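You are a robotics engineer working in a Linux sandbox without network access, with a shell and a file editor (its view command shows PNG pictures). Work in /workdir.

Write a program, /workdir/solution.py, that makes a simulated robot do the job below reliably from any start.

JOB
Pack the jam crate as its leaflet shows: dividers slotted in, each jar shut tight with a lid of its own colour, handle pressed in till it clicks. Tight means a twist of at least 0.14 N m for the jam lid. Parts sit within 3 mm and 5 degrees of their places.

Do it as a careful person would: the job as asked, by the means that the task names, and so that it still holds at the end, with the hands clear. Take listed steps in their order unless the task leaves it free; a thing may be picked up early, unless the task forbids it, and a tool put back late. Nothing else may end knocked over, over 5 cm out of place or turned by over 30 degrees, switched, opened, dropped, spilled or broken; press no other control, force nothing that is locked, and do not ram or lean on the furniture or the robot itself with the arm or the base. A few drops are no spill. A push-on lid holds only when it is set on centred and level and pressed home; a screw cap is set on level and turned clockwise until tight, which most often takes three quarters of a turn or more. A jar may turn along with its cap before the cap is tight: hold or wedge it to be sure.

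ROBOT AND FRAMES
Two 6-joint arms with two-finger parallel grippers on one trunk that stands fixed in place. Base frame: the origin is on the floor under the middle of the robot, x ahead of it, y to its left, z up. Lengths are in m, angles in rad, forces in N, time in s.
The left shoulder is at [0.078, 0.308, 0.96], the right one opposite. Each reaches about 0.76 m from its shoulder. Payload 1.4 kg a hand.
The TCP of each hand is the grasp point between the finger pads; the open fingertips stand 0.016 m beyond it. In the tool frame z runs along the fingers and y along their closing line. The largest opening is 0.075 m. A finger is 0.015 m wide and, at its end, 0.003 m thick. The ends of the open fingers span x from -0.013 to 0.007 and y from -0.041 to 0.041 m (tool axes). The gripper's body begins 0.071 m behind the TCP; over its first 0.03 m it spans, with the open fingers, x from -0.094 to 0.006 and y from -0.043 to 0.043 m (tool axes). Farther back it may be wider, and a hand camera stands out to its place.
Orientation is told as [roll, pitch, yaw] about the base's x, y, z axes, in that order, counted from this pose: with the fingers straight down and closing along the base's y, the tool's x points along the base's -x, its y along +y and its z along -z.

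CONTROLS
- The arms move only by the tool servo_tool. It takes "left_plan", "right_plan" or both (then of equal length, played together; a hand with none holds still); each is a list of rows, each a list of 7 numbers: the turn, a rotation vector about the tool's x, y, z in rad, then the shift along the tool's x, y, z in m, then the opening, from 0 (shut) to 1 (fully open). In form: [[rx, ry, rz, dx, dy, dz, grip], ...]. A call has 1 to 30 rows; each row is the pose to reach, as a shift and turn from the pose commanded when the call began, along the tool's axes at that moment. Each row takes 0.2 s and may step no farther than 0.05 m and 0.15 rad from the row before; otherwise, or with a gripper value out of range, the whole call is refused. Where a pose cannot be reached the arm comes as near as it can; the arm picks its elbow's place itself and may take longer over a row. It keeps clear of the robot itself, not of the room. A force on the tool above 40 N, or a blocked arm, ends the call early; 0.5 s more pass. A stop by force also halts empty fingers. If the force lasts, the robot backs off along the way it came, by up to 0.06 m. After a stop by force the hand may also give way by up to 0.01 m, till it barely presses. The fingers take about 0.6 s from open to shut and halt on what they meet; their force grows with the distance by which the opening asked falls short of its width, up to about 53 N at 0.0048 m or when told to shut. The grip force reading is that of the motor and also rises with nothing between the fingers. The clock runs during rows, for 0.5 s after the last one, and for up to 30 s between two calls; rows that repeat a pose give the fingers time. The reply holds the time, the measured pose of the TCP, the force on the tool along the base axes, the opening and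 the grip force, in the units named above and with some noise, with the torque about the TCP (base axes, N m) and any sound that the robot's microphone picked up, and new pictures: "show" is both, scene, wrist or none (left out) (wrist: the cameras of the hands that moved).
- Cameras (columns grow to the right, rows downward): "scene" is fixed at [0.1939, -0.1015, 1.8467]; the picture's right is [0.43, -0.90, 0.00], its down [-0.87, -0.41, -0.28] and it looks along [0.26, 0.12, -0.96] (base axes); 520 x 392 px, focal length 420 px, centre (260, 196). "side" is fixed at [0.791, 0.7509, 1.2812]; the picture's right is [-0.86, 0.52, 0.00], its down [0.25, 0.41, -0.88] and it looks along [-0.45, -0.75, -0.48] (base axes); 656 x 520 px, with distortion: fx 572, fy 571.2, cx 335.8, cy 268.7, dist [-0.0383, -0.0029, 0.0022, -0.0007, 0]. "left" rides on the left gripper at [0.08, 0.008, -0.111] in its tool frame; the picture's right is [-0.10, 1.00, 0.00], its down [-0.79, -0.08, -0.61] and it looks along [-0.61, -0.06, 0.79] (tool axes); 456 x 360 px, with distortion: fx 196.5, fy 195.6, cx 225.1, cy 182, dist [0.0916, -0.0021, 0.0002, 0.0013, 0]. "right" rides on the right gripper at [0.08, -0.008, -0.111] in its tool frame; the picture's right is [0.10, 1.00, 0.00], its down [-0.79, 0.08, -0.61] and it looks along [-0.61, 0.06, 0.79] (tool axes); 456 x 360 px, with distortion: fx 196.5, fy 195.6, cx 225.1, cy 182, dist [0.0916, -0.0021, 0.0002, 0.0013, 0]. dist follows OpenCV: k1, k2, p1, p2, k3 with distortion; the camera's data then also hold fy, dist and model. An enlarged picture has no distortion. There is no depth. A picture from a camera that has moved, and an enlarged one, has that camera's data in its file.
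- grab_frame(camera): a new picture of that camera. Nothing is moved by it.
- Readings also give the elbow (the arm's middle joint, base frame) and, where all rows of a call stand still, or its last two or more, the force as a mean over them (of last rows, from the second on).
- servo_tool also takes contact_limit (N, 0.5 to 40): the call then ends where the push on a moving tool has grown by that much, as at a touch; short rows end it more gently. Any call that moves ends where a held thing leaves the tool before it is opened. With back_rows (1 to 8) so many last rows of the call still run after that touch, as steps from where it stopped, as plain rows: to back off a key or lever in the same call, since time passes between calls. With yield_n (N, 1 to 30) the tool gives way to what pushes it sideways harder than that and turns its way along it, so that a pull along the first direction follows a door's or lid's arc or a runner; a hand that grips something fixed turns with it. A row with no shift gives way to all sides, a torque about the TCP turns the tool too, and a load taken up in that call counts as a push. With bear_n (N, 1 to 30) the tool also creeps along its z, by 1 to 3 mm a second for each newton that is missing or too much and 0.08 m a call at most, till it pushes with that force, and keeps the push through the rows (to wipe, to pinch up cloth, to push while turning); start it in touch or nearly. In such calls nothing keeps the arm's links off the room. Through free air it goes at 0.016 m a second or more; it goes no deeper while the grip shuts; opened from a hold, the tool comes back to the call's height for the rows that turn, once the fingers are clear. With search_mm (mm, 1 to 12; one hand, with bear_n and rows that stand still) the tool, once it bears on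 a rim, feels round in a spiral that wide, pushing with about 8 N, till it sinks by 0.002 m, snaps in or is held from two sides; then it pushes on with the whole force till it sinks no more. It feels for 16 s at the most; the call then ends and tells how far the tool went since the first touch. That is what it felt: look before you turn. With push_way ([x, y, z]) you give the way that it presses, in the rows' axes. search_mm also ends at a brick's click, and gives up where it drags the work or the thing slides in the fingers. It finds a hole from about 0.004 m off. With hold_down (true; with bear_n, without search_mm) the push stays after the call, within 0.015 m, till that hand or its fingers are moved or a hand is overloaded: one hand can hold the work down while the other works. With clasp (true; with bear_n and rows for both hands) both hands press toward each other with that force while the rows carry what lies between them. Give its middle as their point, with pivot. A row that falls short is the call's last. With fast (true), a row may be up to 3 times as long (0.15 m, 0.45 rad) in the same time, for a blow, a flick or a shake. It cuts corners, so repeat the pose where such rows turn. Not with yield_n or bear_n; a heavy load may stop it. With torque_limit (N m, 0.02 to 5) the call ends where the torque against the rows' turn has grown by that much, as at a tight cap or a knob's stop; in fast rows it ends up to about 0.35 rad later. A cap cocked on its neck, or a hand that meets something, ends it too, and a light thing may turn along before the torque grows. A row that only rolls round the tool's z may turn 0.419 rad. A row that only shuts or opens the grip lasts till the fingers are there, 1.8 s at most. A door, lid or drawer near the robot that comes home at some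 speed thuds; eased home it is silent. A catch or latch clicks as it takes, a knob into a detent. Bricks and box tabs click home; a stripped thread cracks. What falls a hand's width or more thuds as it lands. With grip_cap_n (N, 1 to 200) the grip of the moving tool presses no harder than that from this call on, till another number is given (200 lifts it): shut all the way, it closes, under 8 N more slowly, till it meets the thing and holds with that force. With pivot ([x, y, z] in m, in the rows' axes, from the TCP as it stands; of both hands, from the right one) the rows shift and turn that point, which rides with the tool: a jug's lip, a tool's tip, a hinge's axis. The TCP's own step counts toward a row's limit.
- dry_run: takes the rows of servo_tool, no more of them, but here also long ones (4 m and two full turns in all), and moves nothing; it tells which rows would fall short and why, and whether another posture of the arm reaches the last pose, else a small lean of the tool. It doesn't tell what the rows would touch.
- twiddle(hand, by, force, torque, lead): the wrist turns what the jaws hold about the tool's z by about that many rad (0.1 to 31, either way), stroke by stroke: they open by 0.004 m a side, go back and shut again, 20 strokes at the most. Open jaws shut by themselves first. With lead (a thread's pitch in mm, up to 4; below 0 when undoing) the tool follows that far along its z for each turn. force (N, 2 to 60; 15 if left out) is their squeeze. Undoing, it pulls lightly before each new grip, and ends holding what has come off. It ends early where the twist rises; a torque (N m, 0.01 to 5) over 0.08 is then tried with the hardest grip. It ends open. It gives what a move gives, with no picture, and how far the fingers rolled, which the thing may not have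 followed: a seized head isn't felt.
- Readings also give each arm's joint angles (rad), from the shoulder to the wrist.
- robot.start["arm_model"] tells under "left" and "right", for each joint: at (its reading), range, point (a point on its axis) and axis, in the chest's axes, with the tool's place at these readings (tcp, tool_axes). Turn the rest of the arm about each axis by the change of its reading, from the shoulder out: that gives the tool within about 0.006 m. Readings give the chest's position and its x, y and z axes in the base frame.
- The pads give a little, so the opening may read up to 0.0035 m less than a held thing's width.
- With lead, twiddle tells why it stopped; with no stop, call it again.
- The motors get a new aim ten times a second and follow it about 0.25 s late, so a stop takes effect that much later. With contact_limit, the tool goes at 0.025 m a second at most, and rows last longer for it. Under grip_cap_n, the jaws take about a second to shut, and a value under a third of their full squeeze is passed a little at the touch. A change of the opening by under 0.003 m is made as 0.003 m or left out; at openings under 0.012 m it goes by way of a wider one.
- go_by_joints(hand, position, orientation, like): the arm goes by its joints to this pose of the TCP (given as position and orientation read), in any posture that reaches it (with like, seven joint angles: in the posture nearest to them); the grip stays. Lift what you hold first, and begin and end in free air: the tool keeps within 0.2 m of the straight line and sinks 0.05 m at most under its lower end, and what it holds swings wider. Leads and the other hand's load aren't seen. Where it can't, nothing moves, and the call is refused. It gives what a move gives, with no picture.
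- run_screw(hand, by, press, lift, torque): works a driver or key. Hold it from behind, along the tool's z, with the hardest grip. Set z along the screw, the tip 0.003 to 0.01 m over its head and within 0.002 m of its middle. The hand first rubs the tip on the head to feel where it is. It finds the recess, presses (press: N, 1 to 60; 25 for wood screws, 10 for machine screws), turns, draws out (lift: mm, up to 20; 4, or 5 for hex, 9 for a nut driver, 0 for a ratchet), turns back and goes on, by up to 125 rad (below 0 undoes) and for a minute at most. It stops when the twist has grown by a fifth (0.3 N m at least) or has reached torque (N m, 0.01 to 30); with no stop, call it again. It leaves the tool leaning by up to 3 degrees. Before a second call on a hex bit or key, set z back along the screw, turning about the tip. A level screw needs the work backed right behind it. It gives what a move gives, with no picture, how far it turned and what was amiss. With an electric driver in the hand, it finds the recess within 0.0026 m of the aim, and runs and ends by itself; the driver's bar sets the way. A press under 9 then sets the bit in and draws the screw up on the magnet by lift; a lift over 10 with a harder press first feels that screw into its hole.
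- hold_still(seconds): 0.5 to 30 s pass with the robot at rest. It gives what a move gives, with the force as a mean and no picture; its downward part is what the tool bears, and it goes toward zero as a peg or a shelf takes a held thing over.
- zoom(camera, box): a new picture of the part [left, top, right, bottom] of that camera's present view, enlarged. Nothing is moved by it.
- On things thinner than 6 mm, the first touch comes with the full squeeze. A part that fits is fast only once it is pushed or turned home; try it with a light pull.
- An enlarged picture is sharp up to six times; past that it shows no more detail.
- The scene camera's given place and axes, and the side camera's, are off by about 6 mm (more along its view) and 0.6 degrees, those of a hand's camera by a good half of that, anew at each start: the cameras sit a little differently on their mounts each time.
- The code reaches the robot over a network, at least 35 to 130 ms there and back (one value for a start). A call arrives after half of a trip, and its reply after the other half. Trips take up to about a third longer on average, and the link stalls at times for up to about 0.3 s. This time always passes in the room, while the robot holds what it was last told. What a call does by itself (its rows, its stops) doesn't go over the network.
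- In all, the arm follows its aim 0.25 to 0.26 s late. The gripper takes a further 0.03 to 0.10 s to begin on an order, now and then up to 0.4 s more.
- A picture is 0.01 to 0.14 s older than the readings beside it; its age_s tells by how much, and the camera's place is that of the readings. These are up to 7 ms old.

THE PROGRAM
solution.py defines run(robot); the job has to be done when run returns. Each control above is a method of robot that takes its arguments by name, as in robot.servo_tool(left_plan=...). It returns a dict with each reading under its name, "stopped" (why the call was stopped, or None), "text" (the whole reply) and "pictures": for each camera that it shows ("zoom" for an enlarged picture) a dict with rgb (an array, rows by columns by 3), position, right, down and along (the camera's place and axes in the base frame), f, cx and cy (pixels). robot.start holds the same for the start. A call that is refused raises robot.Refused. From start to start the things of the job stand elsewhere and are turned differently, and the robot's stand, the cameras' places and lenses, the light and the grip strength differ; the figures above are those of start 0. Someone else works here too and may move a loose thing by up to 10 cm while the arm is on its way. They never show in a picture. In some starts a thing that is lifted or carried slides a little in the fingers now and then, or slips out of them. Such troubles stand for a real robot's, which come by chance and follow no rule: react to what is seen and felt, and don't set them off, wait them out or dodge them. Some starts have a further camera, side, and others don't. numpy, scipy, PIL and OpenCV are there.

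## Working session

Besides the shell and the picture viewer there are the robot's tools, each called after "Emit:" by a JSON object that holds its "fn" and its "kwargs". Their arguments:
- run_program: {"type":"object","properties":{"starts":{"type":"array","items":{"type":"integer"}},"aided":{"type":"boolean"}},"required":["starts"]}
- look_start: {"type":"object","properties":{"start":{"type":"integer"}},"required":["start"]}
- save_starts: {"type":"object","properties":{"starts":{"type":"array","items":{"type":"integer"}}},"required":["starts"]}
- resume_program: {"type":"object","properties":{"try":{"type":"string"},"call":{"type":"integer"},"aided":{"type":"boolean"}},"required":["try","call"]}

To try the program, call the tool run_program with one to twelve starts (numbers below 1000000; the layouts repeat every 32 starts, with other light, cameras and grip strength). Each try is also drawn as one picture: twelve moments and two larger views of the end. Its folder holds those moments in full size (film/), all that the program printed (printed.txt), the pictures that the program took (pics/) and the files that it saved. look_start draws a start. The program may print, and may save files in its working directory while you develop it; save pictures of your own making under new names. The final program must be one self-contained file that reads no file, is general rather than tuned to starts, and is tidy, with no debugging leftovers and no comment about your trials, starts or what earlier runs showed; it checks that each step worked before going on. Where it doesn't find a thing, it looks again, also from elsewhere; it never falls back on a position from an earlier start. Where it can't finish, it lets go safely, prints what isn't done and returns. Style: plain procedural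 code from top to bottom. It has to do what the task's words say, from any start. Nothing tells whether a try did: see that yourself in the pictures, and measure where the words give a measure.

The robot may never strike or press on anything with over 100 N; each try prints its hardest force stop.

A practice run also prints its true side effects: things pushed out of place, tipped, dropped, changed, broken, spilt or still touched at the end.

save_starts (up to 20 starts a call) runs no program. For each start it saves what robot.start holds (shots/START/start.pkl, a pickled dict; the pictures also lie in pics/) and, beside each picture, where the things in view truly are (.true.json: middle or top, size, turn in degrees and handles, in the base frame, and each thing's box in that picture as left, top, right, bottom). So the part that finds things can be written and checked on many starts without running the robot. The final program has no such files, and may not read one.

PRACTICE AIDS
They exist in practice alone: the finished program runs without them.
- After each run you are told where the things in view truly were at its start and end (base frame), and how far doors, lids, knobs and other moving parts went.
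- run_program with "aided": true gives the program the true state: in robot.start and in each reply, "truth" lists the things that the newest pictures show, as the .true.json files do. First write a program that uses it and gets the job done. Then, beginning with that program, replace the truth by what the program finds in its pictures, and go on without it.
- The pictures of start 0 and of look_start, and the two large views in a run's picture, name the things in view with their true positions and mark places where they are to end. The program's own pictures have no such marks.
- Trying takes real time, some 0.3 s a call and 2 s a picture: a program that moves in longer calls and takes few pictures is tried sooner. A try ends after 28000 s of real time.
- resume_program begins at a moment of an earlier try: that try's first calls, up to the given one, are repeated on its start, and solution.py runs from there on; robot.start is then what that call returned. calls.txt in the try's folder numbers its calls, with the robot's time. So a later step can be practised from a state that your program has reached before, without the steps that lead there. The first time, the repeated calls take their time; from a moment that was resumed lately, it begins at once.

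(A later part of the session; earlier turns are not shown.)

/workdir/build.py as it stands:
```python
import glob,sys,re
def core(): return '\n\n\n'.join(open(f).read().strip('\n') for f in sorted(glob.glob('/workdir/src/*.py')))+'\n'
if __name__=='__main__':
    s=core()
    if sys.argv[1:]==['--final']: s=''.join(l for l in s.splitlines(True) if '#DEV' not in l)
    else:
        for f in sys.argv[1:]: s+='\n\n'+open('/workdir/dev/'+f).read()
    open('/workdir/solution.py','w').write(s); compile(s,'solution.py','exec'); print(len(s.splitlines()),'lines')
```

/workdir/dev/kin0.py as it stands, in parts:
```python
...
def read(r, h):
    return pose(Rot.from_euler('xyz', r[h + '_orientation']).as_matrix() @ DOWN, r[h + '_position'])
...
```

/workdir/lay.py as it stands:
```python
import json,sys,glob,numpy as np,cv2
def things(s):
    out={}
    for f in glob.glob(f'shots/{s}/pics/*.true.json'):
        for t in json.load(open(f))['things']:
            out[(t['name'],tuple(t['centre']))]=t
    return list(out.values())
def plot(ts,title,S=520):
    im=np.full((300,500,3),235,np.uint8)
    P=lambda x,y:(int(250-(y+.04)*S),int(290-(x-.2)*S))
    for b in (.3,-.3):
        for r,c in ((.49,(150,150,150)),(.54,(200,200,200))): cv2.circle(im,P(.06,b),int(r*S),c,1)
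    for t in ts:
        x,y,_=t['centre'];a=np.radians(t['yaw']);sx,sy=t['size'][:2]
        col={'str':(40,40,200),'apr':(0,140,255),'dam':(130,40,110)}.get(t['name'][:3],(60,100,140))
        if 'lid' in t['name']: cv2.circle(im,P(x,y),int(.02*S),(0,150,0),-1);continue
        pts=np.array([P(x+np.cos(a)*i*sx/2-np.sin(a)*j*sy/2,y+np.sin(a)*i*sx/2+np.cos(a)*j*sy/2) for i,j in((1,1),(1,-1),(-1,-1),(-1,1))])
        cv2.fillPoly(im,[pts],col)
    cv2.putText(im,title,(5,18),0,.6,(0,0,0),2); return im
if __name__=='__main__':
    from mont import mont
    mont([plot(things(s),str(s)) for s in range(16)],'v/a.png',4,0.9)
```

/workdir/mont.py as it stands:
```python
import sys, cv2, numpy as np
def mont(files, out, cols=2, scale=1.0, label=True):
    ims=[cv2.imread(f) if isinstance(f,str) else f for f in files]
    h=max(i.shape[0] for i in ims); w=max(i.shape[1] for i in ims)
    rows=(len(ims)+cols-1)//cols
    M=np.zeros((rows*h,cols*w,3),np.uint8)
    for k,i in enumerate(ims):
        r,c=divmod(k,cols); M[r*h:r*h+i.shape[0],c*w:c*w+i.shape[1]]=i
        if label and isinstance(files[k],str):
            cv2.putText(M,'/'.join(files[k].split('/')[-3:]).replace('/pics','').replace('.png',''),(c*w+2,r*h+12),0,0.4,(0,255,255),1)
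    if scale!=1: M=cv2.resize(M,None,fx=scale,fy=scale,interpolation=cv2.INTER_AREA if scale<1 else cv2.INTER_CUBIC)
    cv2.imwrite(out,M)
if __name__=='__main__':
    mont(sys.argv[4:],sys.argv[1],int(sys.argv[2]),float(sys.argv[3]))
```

```bash
cd /workdir && cat src/k_job.py
```

```text
# ---------------------------------------------------------------- the job

GROOVES = {"short divider 1": (-28.5 * MM, np.pi / 2), "short divider 2": (28.5 * MM, np.pi / 2), "long divider": (0, 0)}
PARTS = [*GROOVES, *JARS, *LIDS, "handle"]
HANDLE_SEAT = 12 * MM
PATIENCE = 32


def look_over(robot):
    """Makes sure of where the things on the table are, and searches for missing ones, if need be with the hands' cameras."""
    for hand in HANDS:
        if riding_on(hand) != ["crate"]:
            park(robot, hand)
    for name in on_table():
        if name == "crate":
            notes["purple_end"] = place(name)[:3, 0]
        if kind_of(name) == "tipped" or not measure(robot, "scene", name, NUDGE):
            say("LOST", name)  #DEV
            del models[name]
    view = take_view(robot, "scene")
    notes.setdefault("mat", find_mat(view))
    find_in_view(robot, view)
    map_strangers(view)
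    for hand, y in (("right", -0.25), ("right", -0.05), ("left", 0.05), ("left", 0.25)):
        point = np.array([notes["mat"][:, 0].mean(), y, TABLE_Z])
        wanted = missing() if notes["calibrated"] else "crate" in missing()
        if wanted and not any(map(riding_on, HANDS)) and hover_over(robot, hand, point, 0.22):
            say("MISSING", missing())  #DEV
            find_in_view(robot, take_view(robot, hand, SPOTS[::8, ::8].reshape(-1, 3)))
            map_strangers(view)


def calibrate(robot, hand):
    """Learns where a hand's camera sits from the fingers, and where the hand truly is from the crate."""
    for swing in (0, 0.7, -0.7):
        if hover_over(robot, hand, place("crate")[:3, 3], 0.15, swing):
            for opening in (30 * MM, FULL_OPENING) if swing == 0 else ():
                set_opening(robot, hand, opening)
                measure(robot, hand, hand)
            measure(robot, hand, "crate")


def unrack(name):
    """From now on a part that stands in the rack counts as a thing of its own."""
    if name in notes["racked"]:
        notes["racked"].remove(name)
        models["rack"], models[name] = build_model("rack"), build_model(name)
        set_frame(name, "rack", RACK_PLACES[name], np.array([0.7 * DEG, 0.1 * DEG, 0.3 * DEG, 1 * MM, 0.3 * MM, 0.1 * MM]))


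def jar_task(name):
    """A jar goes to its colour's far cell first, with its labels toward the crate's long sides if it possibly can."""
    twins = [other for other in notes["done"] if other in JARS and colour_of(other) == colour_of(name)]
    row = -np.sign(place(twins[0], "crate")[1, 3]) if twins else np.copysign(1, place("crate")[0, 1])
    homes = [upright((CELL_X[colour_of(name)], row * CELL_Y, FLOOR_Z), quarter * np.pi / 2) for quarter in range(4)]
    return new_task(name, "crate", homes, 35 * MM, (0, 30, 0, 30))


def open_tasks():
    """The tasks that are left of the first step of the leaflet that isn't done."""
    left = [name for name in PARTS if name not in notes["done"]]
    if left[0] in RACK_PLACES:
        unrack(left[0])
        x, yaw = GROOVES.get(left[0], (0, 0))
        level, rim = (FLOOR_Z, WALL_Z) if left[0] in GROOVES else (HANDLE_SEAT, SOCKET_Z)
        homes = [upright((x, 0, level), yaw + half) for half in (0, np.pi)]
        tasks = [new_task(left[0], "crate", homes, WALL_Z - level, way_in=WALL_Z - rim + 5 * MM)]
    elif left[0] in JARS:
        tasks = [jar_task(name) for name in left if name in JARS]
    else:
        tasks = [new_task(name, jar, [LID_SEAT @ upright((0, 0, 0), yaw) for yaw in HEADINGS], JAR_HEIGHT - LID_SEAT[2, 3])
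                 for name in left if name in LIDS for jar in JARS if colour_of(jar) == colour_of(name)
                 and riding_on(jar) == ([] if name in on_table() else [name])]
    tasks = [task for task in tasks if task["name"] in models]
    for task in filter(begun, tasks):
        now = place(task["name"], task["base"])
        if task["base"] in JARS:
            set_frame(task["name"], task["base"], LID_SEAT, spread(1, 0, 0.5, 1.5))
            return [task]
        return [dict(task, homes=task["homes"][[np.abs(task["homes"] - now).sum((1, 2)).argmin()]], extras=0.0)]
    return tasks


def next_plan():
    """The next thing to do: right a jar, prepare, do a task of the leaflet, or bring its part within reach."""
    if "crate" not in models or "rack" not in models:
        return None
    righting = cheapest(plan_righting(name) for name in on_table() if kind_of(name) == "tipped")
    if righting:
        return righting
    tasks = open_tasks()
    plan = None if riding_on("crate") else plan_preparation()
    plan = plan or cheapest(map(plan_direct, tasks))
    if plan is None or plan["cost"] > 7 and plan["task"]["base"] is not None and plan["task"]["name"] != "crate":
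        loose = [task for task in tasks if task["name"] in JARS + LIDS]
        plan = cheapest([plan] + [plan_relay(task["name"], place("crate"), task) for task in loose])
    return plan


def carry_out(robot, plan):
    """Carries out a plan and ticks its part off where it has reached its place. Returns whether all went well."""
    task, hand, name = plan["task"], plan["hand"], plan["task"]["name"]
    checkpoint()  #DEV
    say("PLAN", name, "->", task["base"], hand, "cost %.1f" % plan["cost"], "pitch %.0f" % (180 - tilt_of(plan["grasp"]) / DEG), task["homes"][0][:2, 3] / MM)  #DEV
    entered = begun(task)
    if not grip(robot, hand, name, plan["grasp"]):
        notes["failed"][hand].append(place(name) @ plan["grasp"])
        return False
    if name == "crate":
        return draw_crate(robot, hand, task["homes"][0])
    if entered and (name in LIDS or name == "handle"):
        home = min(task["homes"], key=lambda home: np.abs(home - place(name, task["base"])).sum())
    else:
        notes["turned"][name] = 0.0
        rise(robot, hand, 25 * MM + entered * task["entry"])
        home = bring(robot, hand, task) if still_held(robot, hand, name) else None
    if home is None or not seat(robot, hand, name, task["base"], home):
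        return False
    if task["base"] is not None:
        notes["done"].append(name)
    if name in GROOVES:
        notes["slotted"][name] = home
        models["crate"] = build_model("crate")
        del models[name]
    return True


def put_back(robot, hand, name, for_good):
    """Frees a hand: what came from the rack goes back there to be taken again, anything else onto a bare spot."""
    if name == "crate":
        set_down(robot, hand, name, upright((*place(name)[:2, 3], TABLE_Z), yaw_of(place(name))))
        return
    if name in RACK_PLACES and "rack" in models and not for_good:
        leans = [pose(turn(yaw * UP) @ turn([roll * DEG, 0, 0])) for roll in (0, -3, 3) for yaw in (0, np.pi)]
        task = new_task(name, "rack", RACK_PLACES[name] @ leans, 11 * MM, (0, 0, 2, 2, 2, 2))
    else:
        map_strangers(take_view(robot, "scene"))
        task = new_task(name, None, [upright(spot, yaw) for spot in free_spots(name, place("crate")) for yaw in HEADINGS[::2]])
    home = bring(robot, hand, task) if len(task["homes"]) else None
    if home is not None:
        seat(robot, hand, name, task["base"], home)


def recover(robot, for_good=False):
    """At the start and after a setback: empties the hands and takes a fresh look at everything."""
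    for hand in HANDS:
        if place(hand)[2, 3] < TABLE_Z + 0.14 and riding_on(hand) != ["crate"]:
            rise(robot, hand, 20 * MM)
        for name in riding_on(hand):
            if holds_something(hand):
                put_back(robot, hand, name, for_good)
        for name in riding_on(hand):
            if not holds_something(hand):
                say("DROPPED", name)  #DEV
                del models[name]
    look_over(robot)


def advance(robot):
    """Takes the next step of the job. Returns whether it went well."""
    if "crate" in models and not notes["calibrated"]:
        for hand in HANDS:
            calibrate(robot, hand)
        notes["calibrated"] = True
        look_over(robot)
    plan = None if any(map(riding_on, HANDS)) else next_plan()
    return plan is not None and carry_out(robot, plan)


def pack(robot):
    """Works through the leaflet till all is done, or till too many tries in a row have added no part."""
    patience, in_order = PATIENCE, False
    while len(notes["done"]) < len(PARTS) and patience > 0:
        count = len(notes["done"])
        try:
            if not in_order:
                recover(robot)
            in_order = advance(robot)
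        except robot.Refused as refusal:
            print("Refused:", refusal)
            in_order = False
        patience = PATIENCE if len(notes["done"]) > count else patience - (1 if in_order else 3)
        if not in_order: say("SETBACK", patience)  #DEV


def run(robot):
    robot = Traced(robot)  #DEV
    set_up_frames(robot.start)
    pack(robot)
    try:
        if any(map(riding_on, HANDS)):
            recover(robot, for_good=True)
        for hand in HANDS:
            park(robot, hand)
    except robot.Refused as refusal:
        print("Refused:", refusal)
    checkpoint()  #DEV
    left = [name for name in PARTS if name not in notes["done"]]
    print("Not done: " + ", ".join(left) if left else "The crate is packed.")
```

```bash
cd /workdir && python3 - <<'E'
import cv2,glob,numpy as np
from mont import mont
ims=[]
for d in sorted(glob.glob('runs/034_start*')):
    f=sorted(glob.glob(d+'/film/11_*.png'))[0]
    im=cv2.imread(f); print(d,im.shape)
    cv2.putText(im,d[-3:],(5,20),0,0.7,(0,255,255),2)
    ims.append(im)
mont(ims,'v/end034.png',4,0.62,False)
E
ls runs/034_start228/pics | tail -5; tail -30 runs/034_start228/printed.txt
```

```text
runs/034_start224 (400, 640, 3)
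runs/034_start225 (400, 640, 3)
runs/034_start226 (400, 640, 3)
runs/034_start227 (400, 640, 3)
runs/034_start228 (400, 640, 3)
runs/034_start229 (400, 640, 3)
runs/034_start230 (400, 640, 3)
runs/034_start231 (400, 640, 3)
runs/034_start234 (400, 640, 3)
runs/034_start235 (400, 640, 3)
runs/034_start237 (400, 640, 3)
runs/034_start238 (400, 640, 3)
952_zoom.png
969_zoom.json
969_zoom.png
986_zoom.json
986_zoom.png
The crate is packed.
```

View /workdir/v/end034.png

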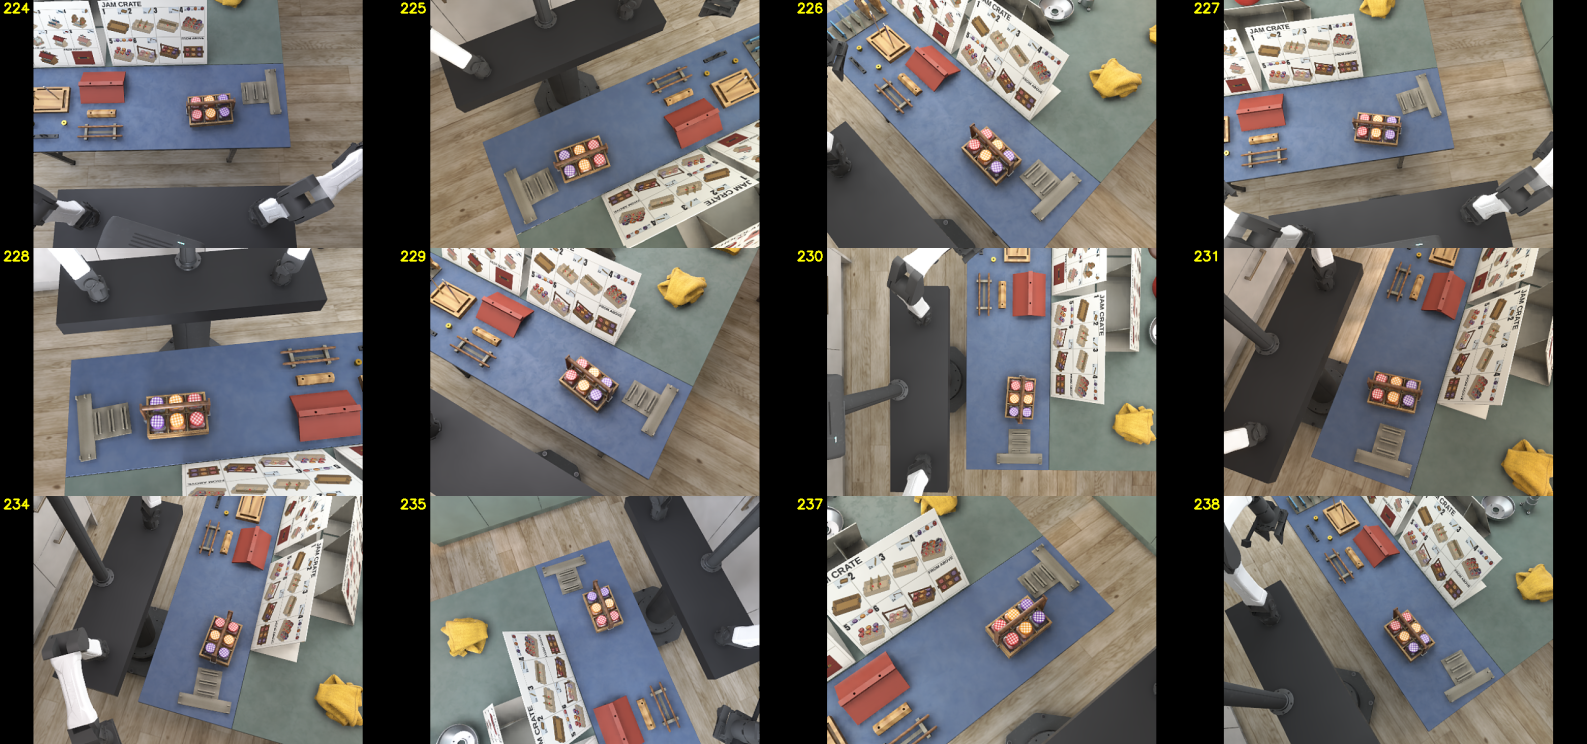

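```bash
cd /workdir && cat dev/sum.sh dev/show.sh; bash dev/show.sh 034 228 280 300 170 | head -70; bash dev/sum.sh 034 | cut -c1-260
```

```text
#!/bin/bash
for d in runs/$1_start*; do t=$d/trace.txt; echo "== ${d##*_} plans $(grep -c PLAN $t) feel $(grep -c '\] feel' $t) entered $(grep -c entered $t) settled $(grep -c settled $t) rejected $(grep -c REJECTED $t)"; grep -E "SETBACK|DROPPED|LOST|MISSING|no route|SLIPPED|heard: [^s]|orce above|force stop|locked|entered" $t | cut -c1-110 | awk '{printf "%s; ", $0} END {print ""}' | fold -w 240; done
#!/bin/bash
awk -v a=$3 -v b=$4 '{n=substr($1,2)+0} n>=a&&n<=b' /workdir/runs/$1_start$2/trace.txt | grep -v "checkpoint\|pattern\|\] turn\|\] feel" | cut -c1-${5:-130}
[282 271s] fit right crate q 0.78 n 429 moved [-0.2  0.   0.1 -0.7 -0.5 -0.5] other 0.78 
[283 271s] fit right jar orange 2 q 0.52 n 167 moved [ 0.3 -0.2 -0.5  1.3 -0.2  0.4] other 0.53 
[283 271s] LEFT AT jar orange 2 [ 0.1 -0.  -0.5  1.1 -0.3  0.1]
[283 271s] PLAN jar red 2 -> crate right cost 0.2 pitch 15 [-57.   28.7]
[285 275s] bare {'jar red 2': 0.44}
[285 275s] SETBACK 29
[288 283s] fit scene crate q 0.73 n 657 moved [ 0.   0.  -0.1 -0.6  1.9  0.1] other 0.73 
[289 283s] fit scene rack q 0.74 n 684 moved [-0.2 -0.3  0.4 -0.  -4.9 -1.5] other 0.28 
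[289 283s] SLIPPED rack
[290 283s] fit scene jar orange 1 q 0.64 n 201 moved [ 0.  -0.1 -0.  -0.3  0.5 -1.1] other 0.64 
[291 283s] fit scene jar red 1 q 0.63 n 220 moved [-0.1 -0.1 -0.  -0.  -0.2  0.4] other 0.63 
[292 283s] fit scene jar purple 1 q 0.51 n 220 moved [-0.1 -0.1 -0.  -0.  -0.2  0.3] other 0.51 
[293 283s] fit scene jar red 2 q 0.00 n 207 moved [0. 0. 0. 0. 0. 0.] other 0.00 REJECTED
[293 283s] LOST jar red 2
[294 283s] fit scene jar purple 2 q 0.50 n 212 moved [ 0.2 -0.1 -0.1 -0.3  0.4 -1. ] other 0.50 
[295 283s] fit scene lid purple 1 q 0.48 n 84 moved [-0.5  1.4  0.  -2.  -0.5 -4.3] other 0.48 
[296 283s] fit scene lid purple 2 q 0.50 n 84 moved [-0.4  1.4  0.  -2.1 -0.2 -4.5] other 0.50 
[297 283s] fit scene lid red 1 q 0.71 n 84 moved [ 0.2  1.4 -0.   0.5 -0.1  1.5] other 0.71 
[298 283s] fit scene lid red 2 q 0.67 n 84 moved [-0.9  1.3 -0.1  1.3  0.9  3.3] other 0.67 
[299 283s] fit scene lid orange 1 q 0.72 n 84 moved [-0.8  1.1  0.   1.4  1.   9.9] other 0.71 
[300 283s] fit scene lid orange 2 q 0.72 n 84 moved [ 0.8  1.2 -0.3  2.5 -1.5  2.6] other 0.73 
== start224 plans 20 feel 7 entered 3 settled 16 rejected 0
[413 367s] SLIPPED jar orange 2; [554 494s] entered [ 0.2 -0.1 -0.3  1.1  0.1 34.7]; [558 497s] entered [-0.  -0.1  0.1  0.4 -0.2 30.5]; [1153 1035s] entered [-0.1 -0.1  0.1 -0.6  1.1  5.7]; 
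== start225 plans 17 feel 7 entered 3 settled 18 rejected 0
[250 222s] entered [-0.2  0.  -0.1 -0.4  0.4 29. ]; [399 367s] SLIPPED jar orange 1; [424 388s] SLIPPED jar purple 2; [652 606s] entered [-0.1  0.3 -0.4 -1.8  0.7  3. ]; [856 800s] SLIPPED lid orange 2; [870 811s] entered [0.3 0.1 0.  0.  1
.  6.1]; 
== start226 plans 18 feel 0 entered 0 settled 16 rejected 0
[160 166s] SLIPPED short divider 2; 
== start227 plans 23 feel 1 entered 1 settled 17 rejected 0
[227 243s] entered [ 0.1  0.4 -0.3  0.2 -0.3 12.6]; [324 321s] SETBACK 29; [529 504s] SETBACK 29; [530 505s] DROPPED jar orange 2; 
== start228 plans 18 feel 20 entered 3 settled 16 rejected 1
[274 264s] entered [ 0.5  0.3 -0.3  1.5 -0.5 31.8]; [285 275s] SETBACK 29; [289 283s] SLIPPED rack; [293 283s] LOST jar red 2; [769 753s] entered [-0.1 -0.1 -0.  -1.8 -2.7  5.6]; [882 867s] entered [-0.5  0.1  0.1 -0.8 -1.7  3.5]; 
== start229 plans 18 feel 7 entered 3 settled 16 rejected 1
[243 222s] SLIPPED jar red 1; [341 310s] entered [-0.2 -0.1 -0.1 -0.9 -1.2 25.7]; [435 391s] SETBACK 29; [440 397s] LOST jar purple 2; [479 427s] entered [ 0.4 -0.3 -0.1  2.   2.  34.5]; [523 467s] entered [-0.1 -0.1 -0.1 -0.  -0.2  6.1]; 
== start230 plans 16 feel 2 entered 1 settled 16 rejected 0
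[264 235s] SLIPPED jar red 2; [574 539s] SLIPPED lid purple 1; [1021 964s] entered [ 0.  -0.1 -0.1 -0.8  0.5  3.1]; 
== start231 plans 17 feel 2 entered 1 settled 16 rejected 0
[308 301s] entered [-0.1 -0.2  0.1  0.7 -2.4 35.6]; 
== start234 plans 18 feel 8 entered 3 settled 16 rejected 2
[415 379s] SLIPPED jar purple 2; [472 435s] entered [-0.2 -0.2 -0.3  0.  -1.7 27.6]; [517 479s] entered [ 0.2 -0.1 -0.   0.5  0.4  3. ]; [622 578s] entered [-0.   0.  -0.  -1.2  0.8  5.6]; [1004 941s] SETBACK 29; [1009 946s] LOST lid red 1;
 
== start235 plans 20 feel 2 entered 1 settled 18 rejected 0
[428 448s] entered [-0.2  0.2 -0.1 -1.1 -1.1 31.2]; [511 529s] SETBACK 29; [539 558s] SLIPPED jar red 2; 
== start237 plans 22 feel 17 entered 0 settled 17 rejected 7
[138 150s] SETBACK 26; [143 157s] LOST jar orange 1; 
== start238 plans 20 feel 4 entered 3 settled 18 rejected 0
[305 281s] SLIPPED jar red 1; [344 318s] SETBACK 29; [346 320s] DROPPED jar red 2; [397 359s] entered [-0.2  0.3  0.2  0.8 -0.6 28. ]; [709 630s] entered [ 0.1  0.1 -0.1  0.6  0.2  4.2]; [1291 1159s] entered [ 0.  -0.1 -0.1 -0.2  1.6 15.9];
 
```

```bash
cd /workdir && cp -r src bak/src_pre_tidy && python3 build.py --final && awk 'length>120{c++} END{print c" lines >120"}' solution.py && awk 'length>120{print FNR": "length}' solution.py | tr '\n' ' '; python3 -m pyflakes solution.py 2>&1 | head; python3 - <<'E'
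import ast,collections,re
src=open('/workdir/solution.py').read(); t=ast.parse(src)
names=collections.Counter(n.id for n in ast.walk(t) if isinstance(n,ast.Name) and isinstance(n.ctx,ast.Load))
for n in t.body:
    ids=[]
    if isinstance(n,ast.FunctionDef): ids=[n.name]
    elif isinstance(n,ast.Assign): ids=[x.id for tg in n.targets for x in ast.walk(tg) if isinstance(x,ast.Name)]
    elif isinstance(n,(ast.Import,ast.ImportFrom)): ids=[a.asname or a.name for a in n.names]
    for i in ids:
        if names[i]==0: print('unused',i)
for f in [n for n in ast.walk(t) if isinstance(n,ast.FunctionDef)]:
    st={n.id for n in ast.walk(f) if isinstance(n,ast.Name) and isinstance(n.ctx,ast.Store)}|{a.arg for a in f.args.args}
    ld={n.id for n in ast.walk(f) if isinstance(n,ast.Name) and isinstance(n.ctx,ast.Load)}
    if st-ld-{'_'}: print(f.name,'unused locals',st-ld-{'_'})
    top={n.name for n in t.body if isinstance(n,ast.FunctionDef)}
    if st&top: print(f.name,'shadows',st&top)
print([n.name for n in t.body if isinstance(n,ast.FunctionDef) and not ast.get_docstring(n)])
E
cat dev/mock.py | head -80
```

```text
1882 lines
41 lines >120
58: 126 261: 124 403: 134 440: 123 446: 124 487: 122 525: 124 648: 127 676: 123 677: 121 754: 122 788: 130 858: 123 866: 121 878: 131 881: 121 893: 123 975: 121 989: 121 995: 133 1023: 122 1030: 123 1129: 124 1151: 133 1166: 123 1174: 122 1198: 136 1211: 122 1268: 122 1272: 123 1500: 132 1543: 123 1548: 127 1595: 123 1630: 125 1671: 121 1694: 121 1701: 125 1737: 123 1760: 123 1825: 127 
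python3.13: No module named pyflakes
unused tilt_of
unused DIVIDER_HEIGHT
unused run
edge_candidates shadows {'line'}
fit_model shadows {'spread'}
['unit', 'wrap', 'turn', 'pose', 'shift', 'upright', 'inverse', 'from_twist', 'to_twist', 'yaw_of', 'tilt_of', 'block', 'circle', 'rounded_square', 'colour_of', 'crate_solids', 'short_divider_solids', 'long_divider_solids', 'handle_solids', 'rack_solids', 'jar_solids', 'lid_solids', 'solids_of', 'sample', 'relative', 'place', 'on_table', 'riding_on', 'read_tool', 'camera_pose', 'set_up_frames', 'model_of', 'tint_error', 'on_mat', 'disc', 'distance_to', 'tools_at', 'present_balls', 'park', 'new_task', 'new_plan', 'cheapest', 'plan_direct', 'radial', 'height_over', 'holds_something', 'run']
"""Offline kinematic stand-in: python3 dev/mock.py devfile starts..."""
import sys,os,time,pickle,traceback; sys.path.insert(0,'/workdir'); os.chdir('/workdir')
import build, numpy as np, cv2
from lay import things
def make(start,files):
    S={}
    src=build.core()+''.join('\n\n'+open('/workdir/dev/'+f).read() for f in files)
    open('/tmp/mocksrc.py','w').write(src)
    st=pickle.load(open(f'/workdir/shots/{start}/start.pkl','rb')); ts=things(start)
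    os.makedirs(f'/tmp/mock{start}',exist_ok=True); os.chdir(f'/tmp/mock{start}')
    exec(compile(src,'/tmp/mocksrc.py','exec'),S); os.chdir('/workdir')
    g=type('G',(),{'__getattr__':lambda s,k:S[k]})()
    class R:
        Refused=RuntimeError
        def __init__(s):
            s.start=st; s.T={h:g.read_tool(st,h) for h in g.HANDS}; s.w={h:.075 for h in g.HANDS}; s.t=0; s.turned={}
        def reply(s,stopped=None):
            s.n=getattr(s,'n',0)+1
            r={'t':s.t,'stopped':stopped,'text':'heard: snap' if s.n%7==0 and g.riding_on('right')==['handle'] else '','pictures':{}}
            for h in g.HANDS:
                r.update({h+'_elbow':[0,0,1.2],h+'_position':s.T[h][:3,3].tolist(),h+'_orientation':g.Rotation.from_matrix(s.T[h][:3,:3]@g.FINGERS_DOWN).as_euler('xyz').tolist(),h+'_grip_width':s.w[h],h+'_grasp_force':0,h+'_wrist_force':[0,0,0],h+'_wrist_torque':[0,0,.5*(s.n%37==0)]})
            return r
        def servo_tool(s,left_plan=None,right_plan=None,**k):
            for h,rows in (('left',left_plan),('right',right_plan)):
                if rows is None: continue
                rows=np.array(rows); assert 1<=len(rows)<=30 and (0<=rows[:,6]).all() and (rows[:,6]<=1).all()
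                P=np.r_[[np.eye(4)],g.from_twist(rows[:,:6])]; d=g.to_twist(np.linalg.inv(P[:-1])@P[1:])
                assert np.linalg.norm(d[:,:3],axis=1).max()<=.15 and np.linalg.norm(d[:,3:],axis=1).max()<=.05,'row too long'
                old=s.T[h]; s.T[h]=s.T[h]@P[-1]; s.t+=.5+.2*len(rows); w=rows[-1,6]*.075
                q=g.arm_joints(g.inverse(g.ARM_FOOT[h])@old@P); m=np.minimum(q-g.JOINT_LOW,g.JOINT_HIGH-q).min(0)
                if m.min()<0: print('   LIMIT',h,m.round(2))
                held=g.riding_on(h)
                for n in held:
                    W=s.T[h]@g.place(n,h); rest=g.TABLE_Z; c=g.inverse(g.place('crate'))@W
                    if n in g.RACK_PLACES: rest+=.006*(abs(c[0,3])>.09 or abs(c[1,3])>.06)
                    if n!='crate' and abs(c[0,3])<.09 and abs(c[1,3])<.06: rest+={'lid':g.FLOOR_Z+g.LID_SEAT[2,3],'handle':.012}.get(g.kind_of(n),g.FLOOR_Z)
                    s.T[h]=g.shift(z=max(0,rest-W[2,3]))@s.T[h]
                if w<.003:
                    near=min((n for n in g.models if n!='rack'),key=lambda n:np.linalg.norm(g.carry(g.place(n),g.models[n]['point'])-g.carry(s.T[h],g.PAD),axis=1).min()+.003*(n=='crate')-.008*n.startswith('lid'))
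                    w=g.WIDTHS[g.kind_of(held[0] if held else near)]-.0005
                s.w[h]=w
            return s.reply()
    def find(robot,view):
        col={'str':'red','apr':'orange','dam':'purple'}; cnt={}; k=0; found={}
        for t in ts:
            T=g.upright((*t['centre'][:2],g.TABLE_Z),np.radians(t['yaw']))
            if 'crate' in t['name']: found['crate']=T
            elif 'long' in t['name']: found['rack']=T
            elif 'jar' in t['name']: c=col[t['name'][:3]]; cnt[c]=cnt.get(c,0)+1; found[f'jar {c} {cnt[c]}']=T
            elif 'lid' in t['name']: found[f"lid {list(g.JAMS)[k%3]} {1+k//3}"]=T; k+=1
        for n,T in found.items():
            if n not in g.frames: g.models[n]=g.build_model(n); g.set_frame(n,None,T,g.spread(.1,1,1,.1))
        xs=[T[0,3] for T in found.values()]; mid=found['rack'][0,3]-.056; ry=found['rack'][1,3]
        g.notes['mat']=np.array([[mid-.188,ry-.10],[mid+.188,.43]])
        g.notes['room']=g.distance_to(g.on_mat(g.SPOTS,0)&(g.SPOTS[...,1]>ry+.585)); g.notes['labels'].update({n:2 for n in g.JARS})
    no=lambda *a,**k:True
    S.update(find_in_view=find,measure=no,recognise=no,view_of=no,take_view=no,undisturbed=no,find_mat=no,map_strangers=no,push_down=lambda r,h,f:g.play(r,h,[g.frames[h+" joints"]["read"]]),MOCK=True)
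    return S,R()
if __name__=='__main__':
    for s in sys.argv[2:]:
        t=time.time(); S,r=make(int(s),['trace.py',*[f for f in sys.argv[1].split(',') if f!='-']]); os.chdir(f'/tmp/mock{s}')
        try: S['run'](r)
        except Exception: print(traceback.format_exc()[-900:])
        os.chdir('/workdir'); print('start',s,'sim %.0f s'%r.t,'real %.0f s'%(time.time()-t))
```

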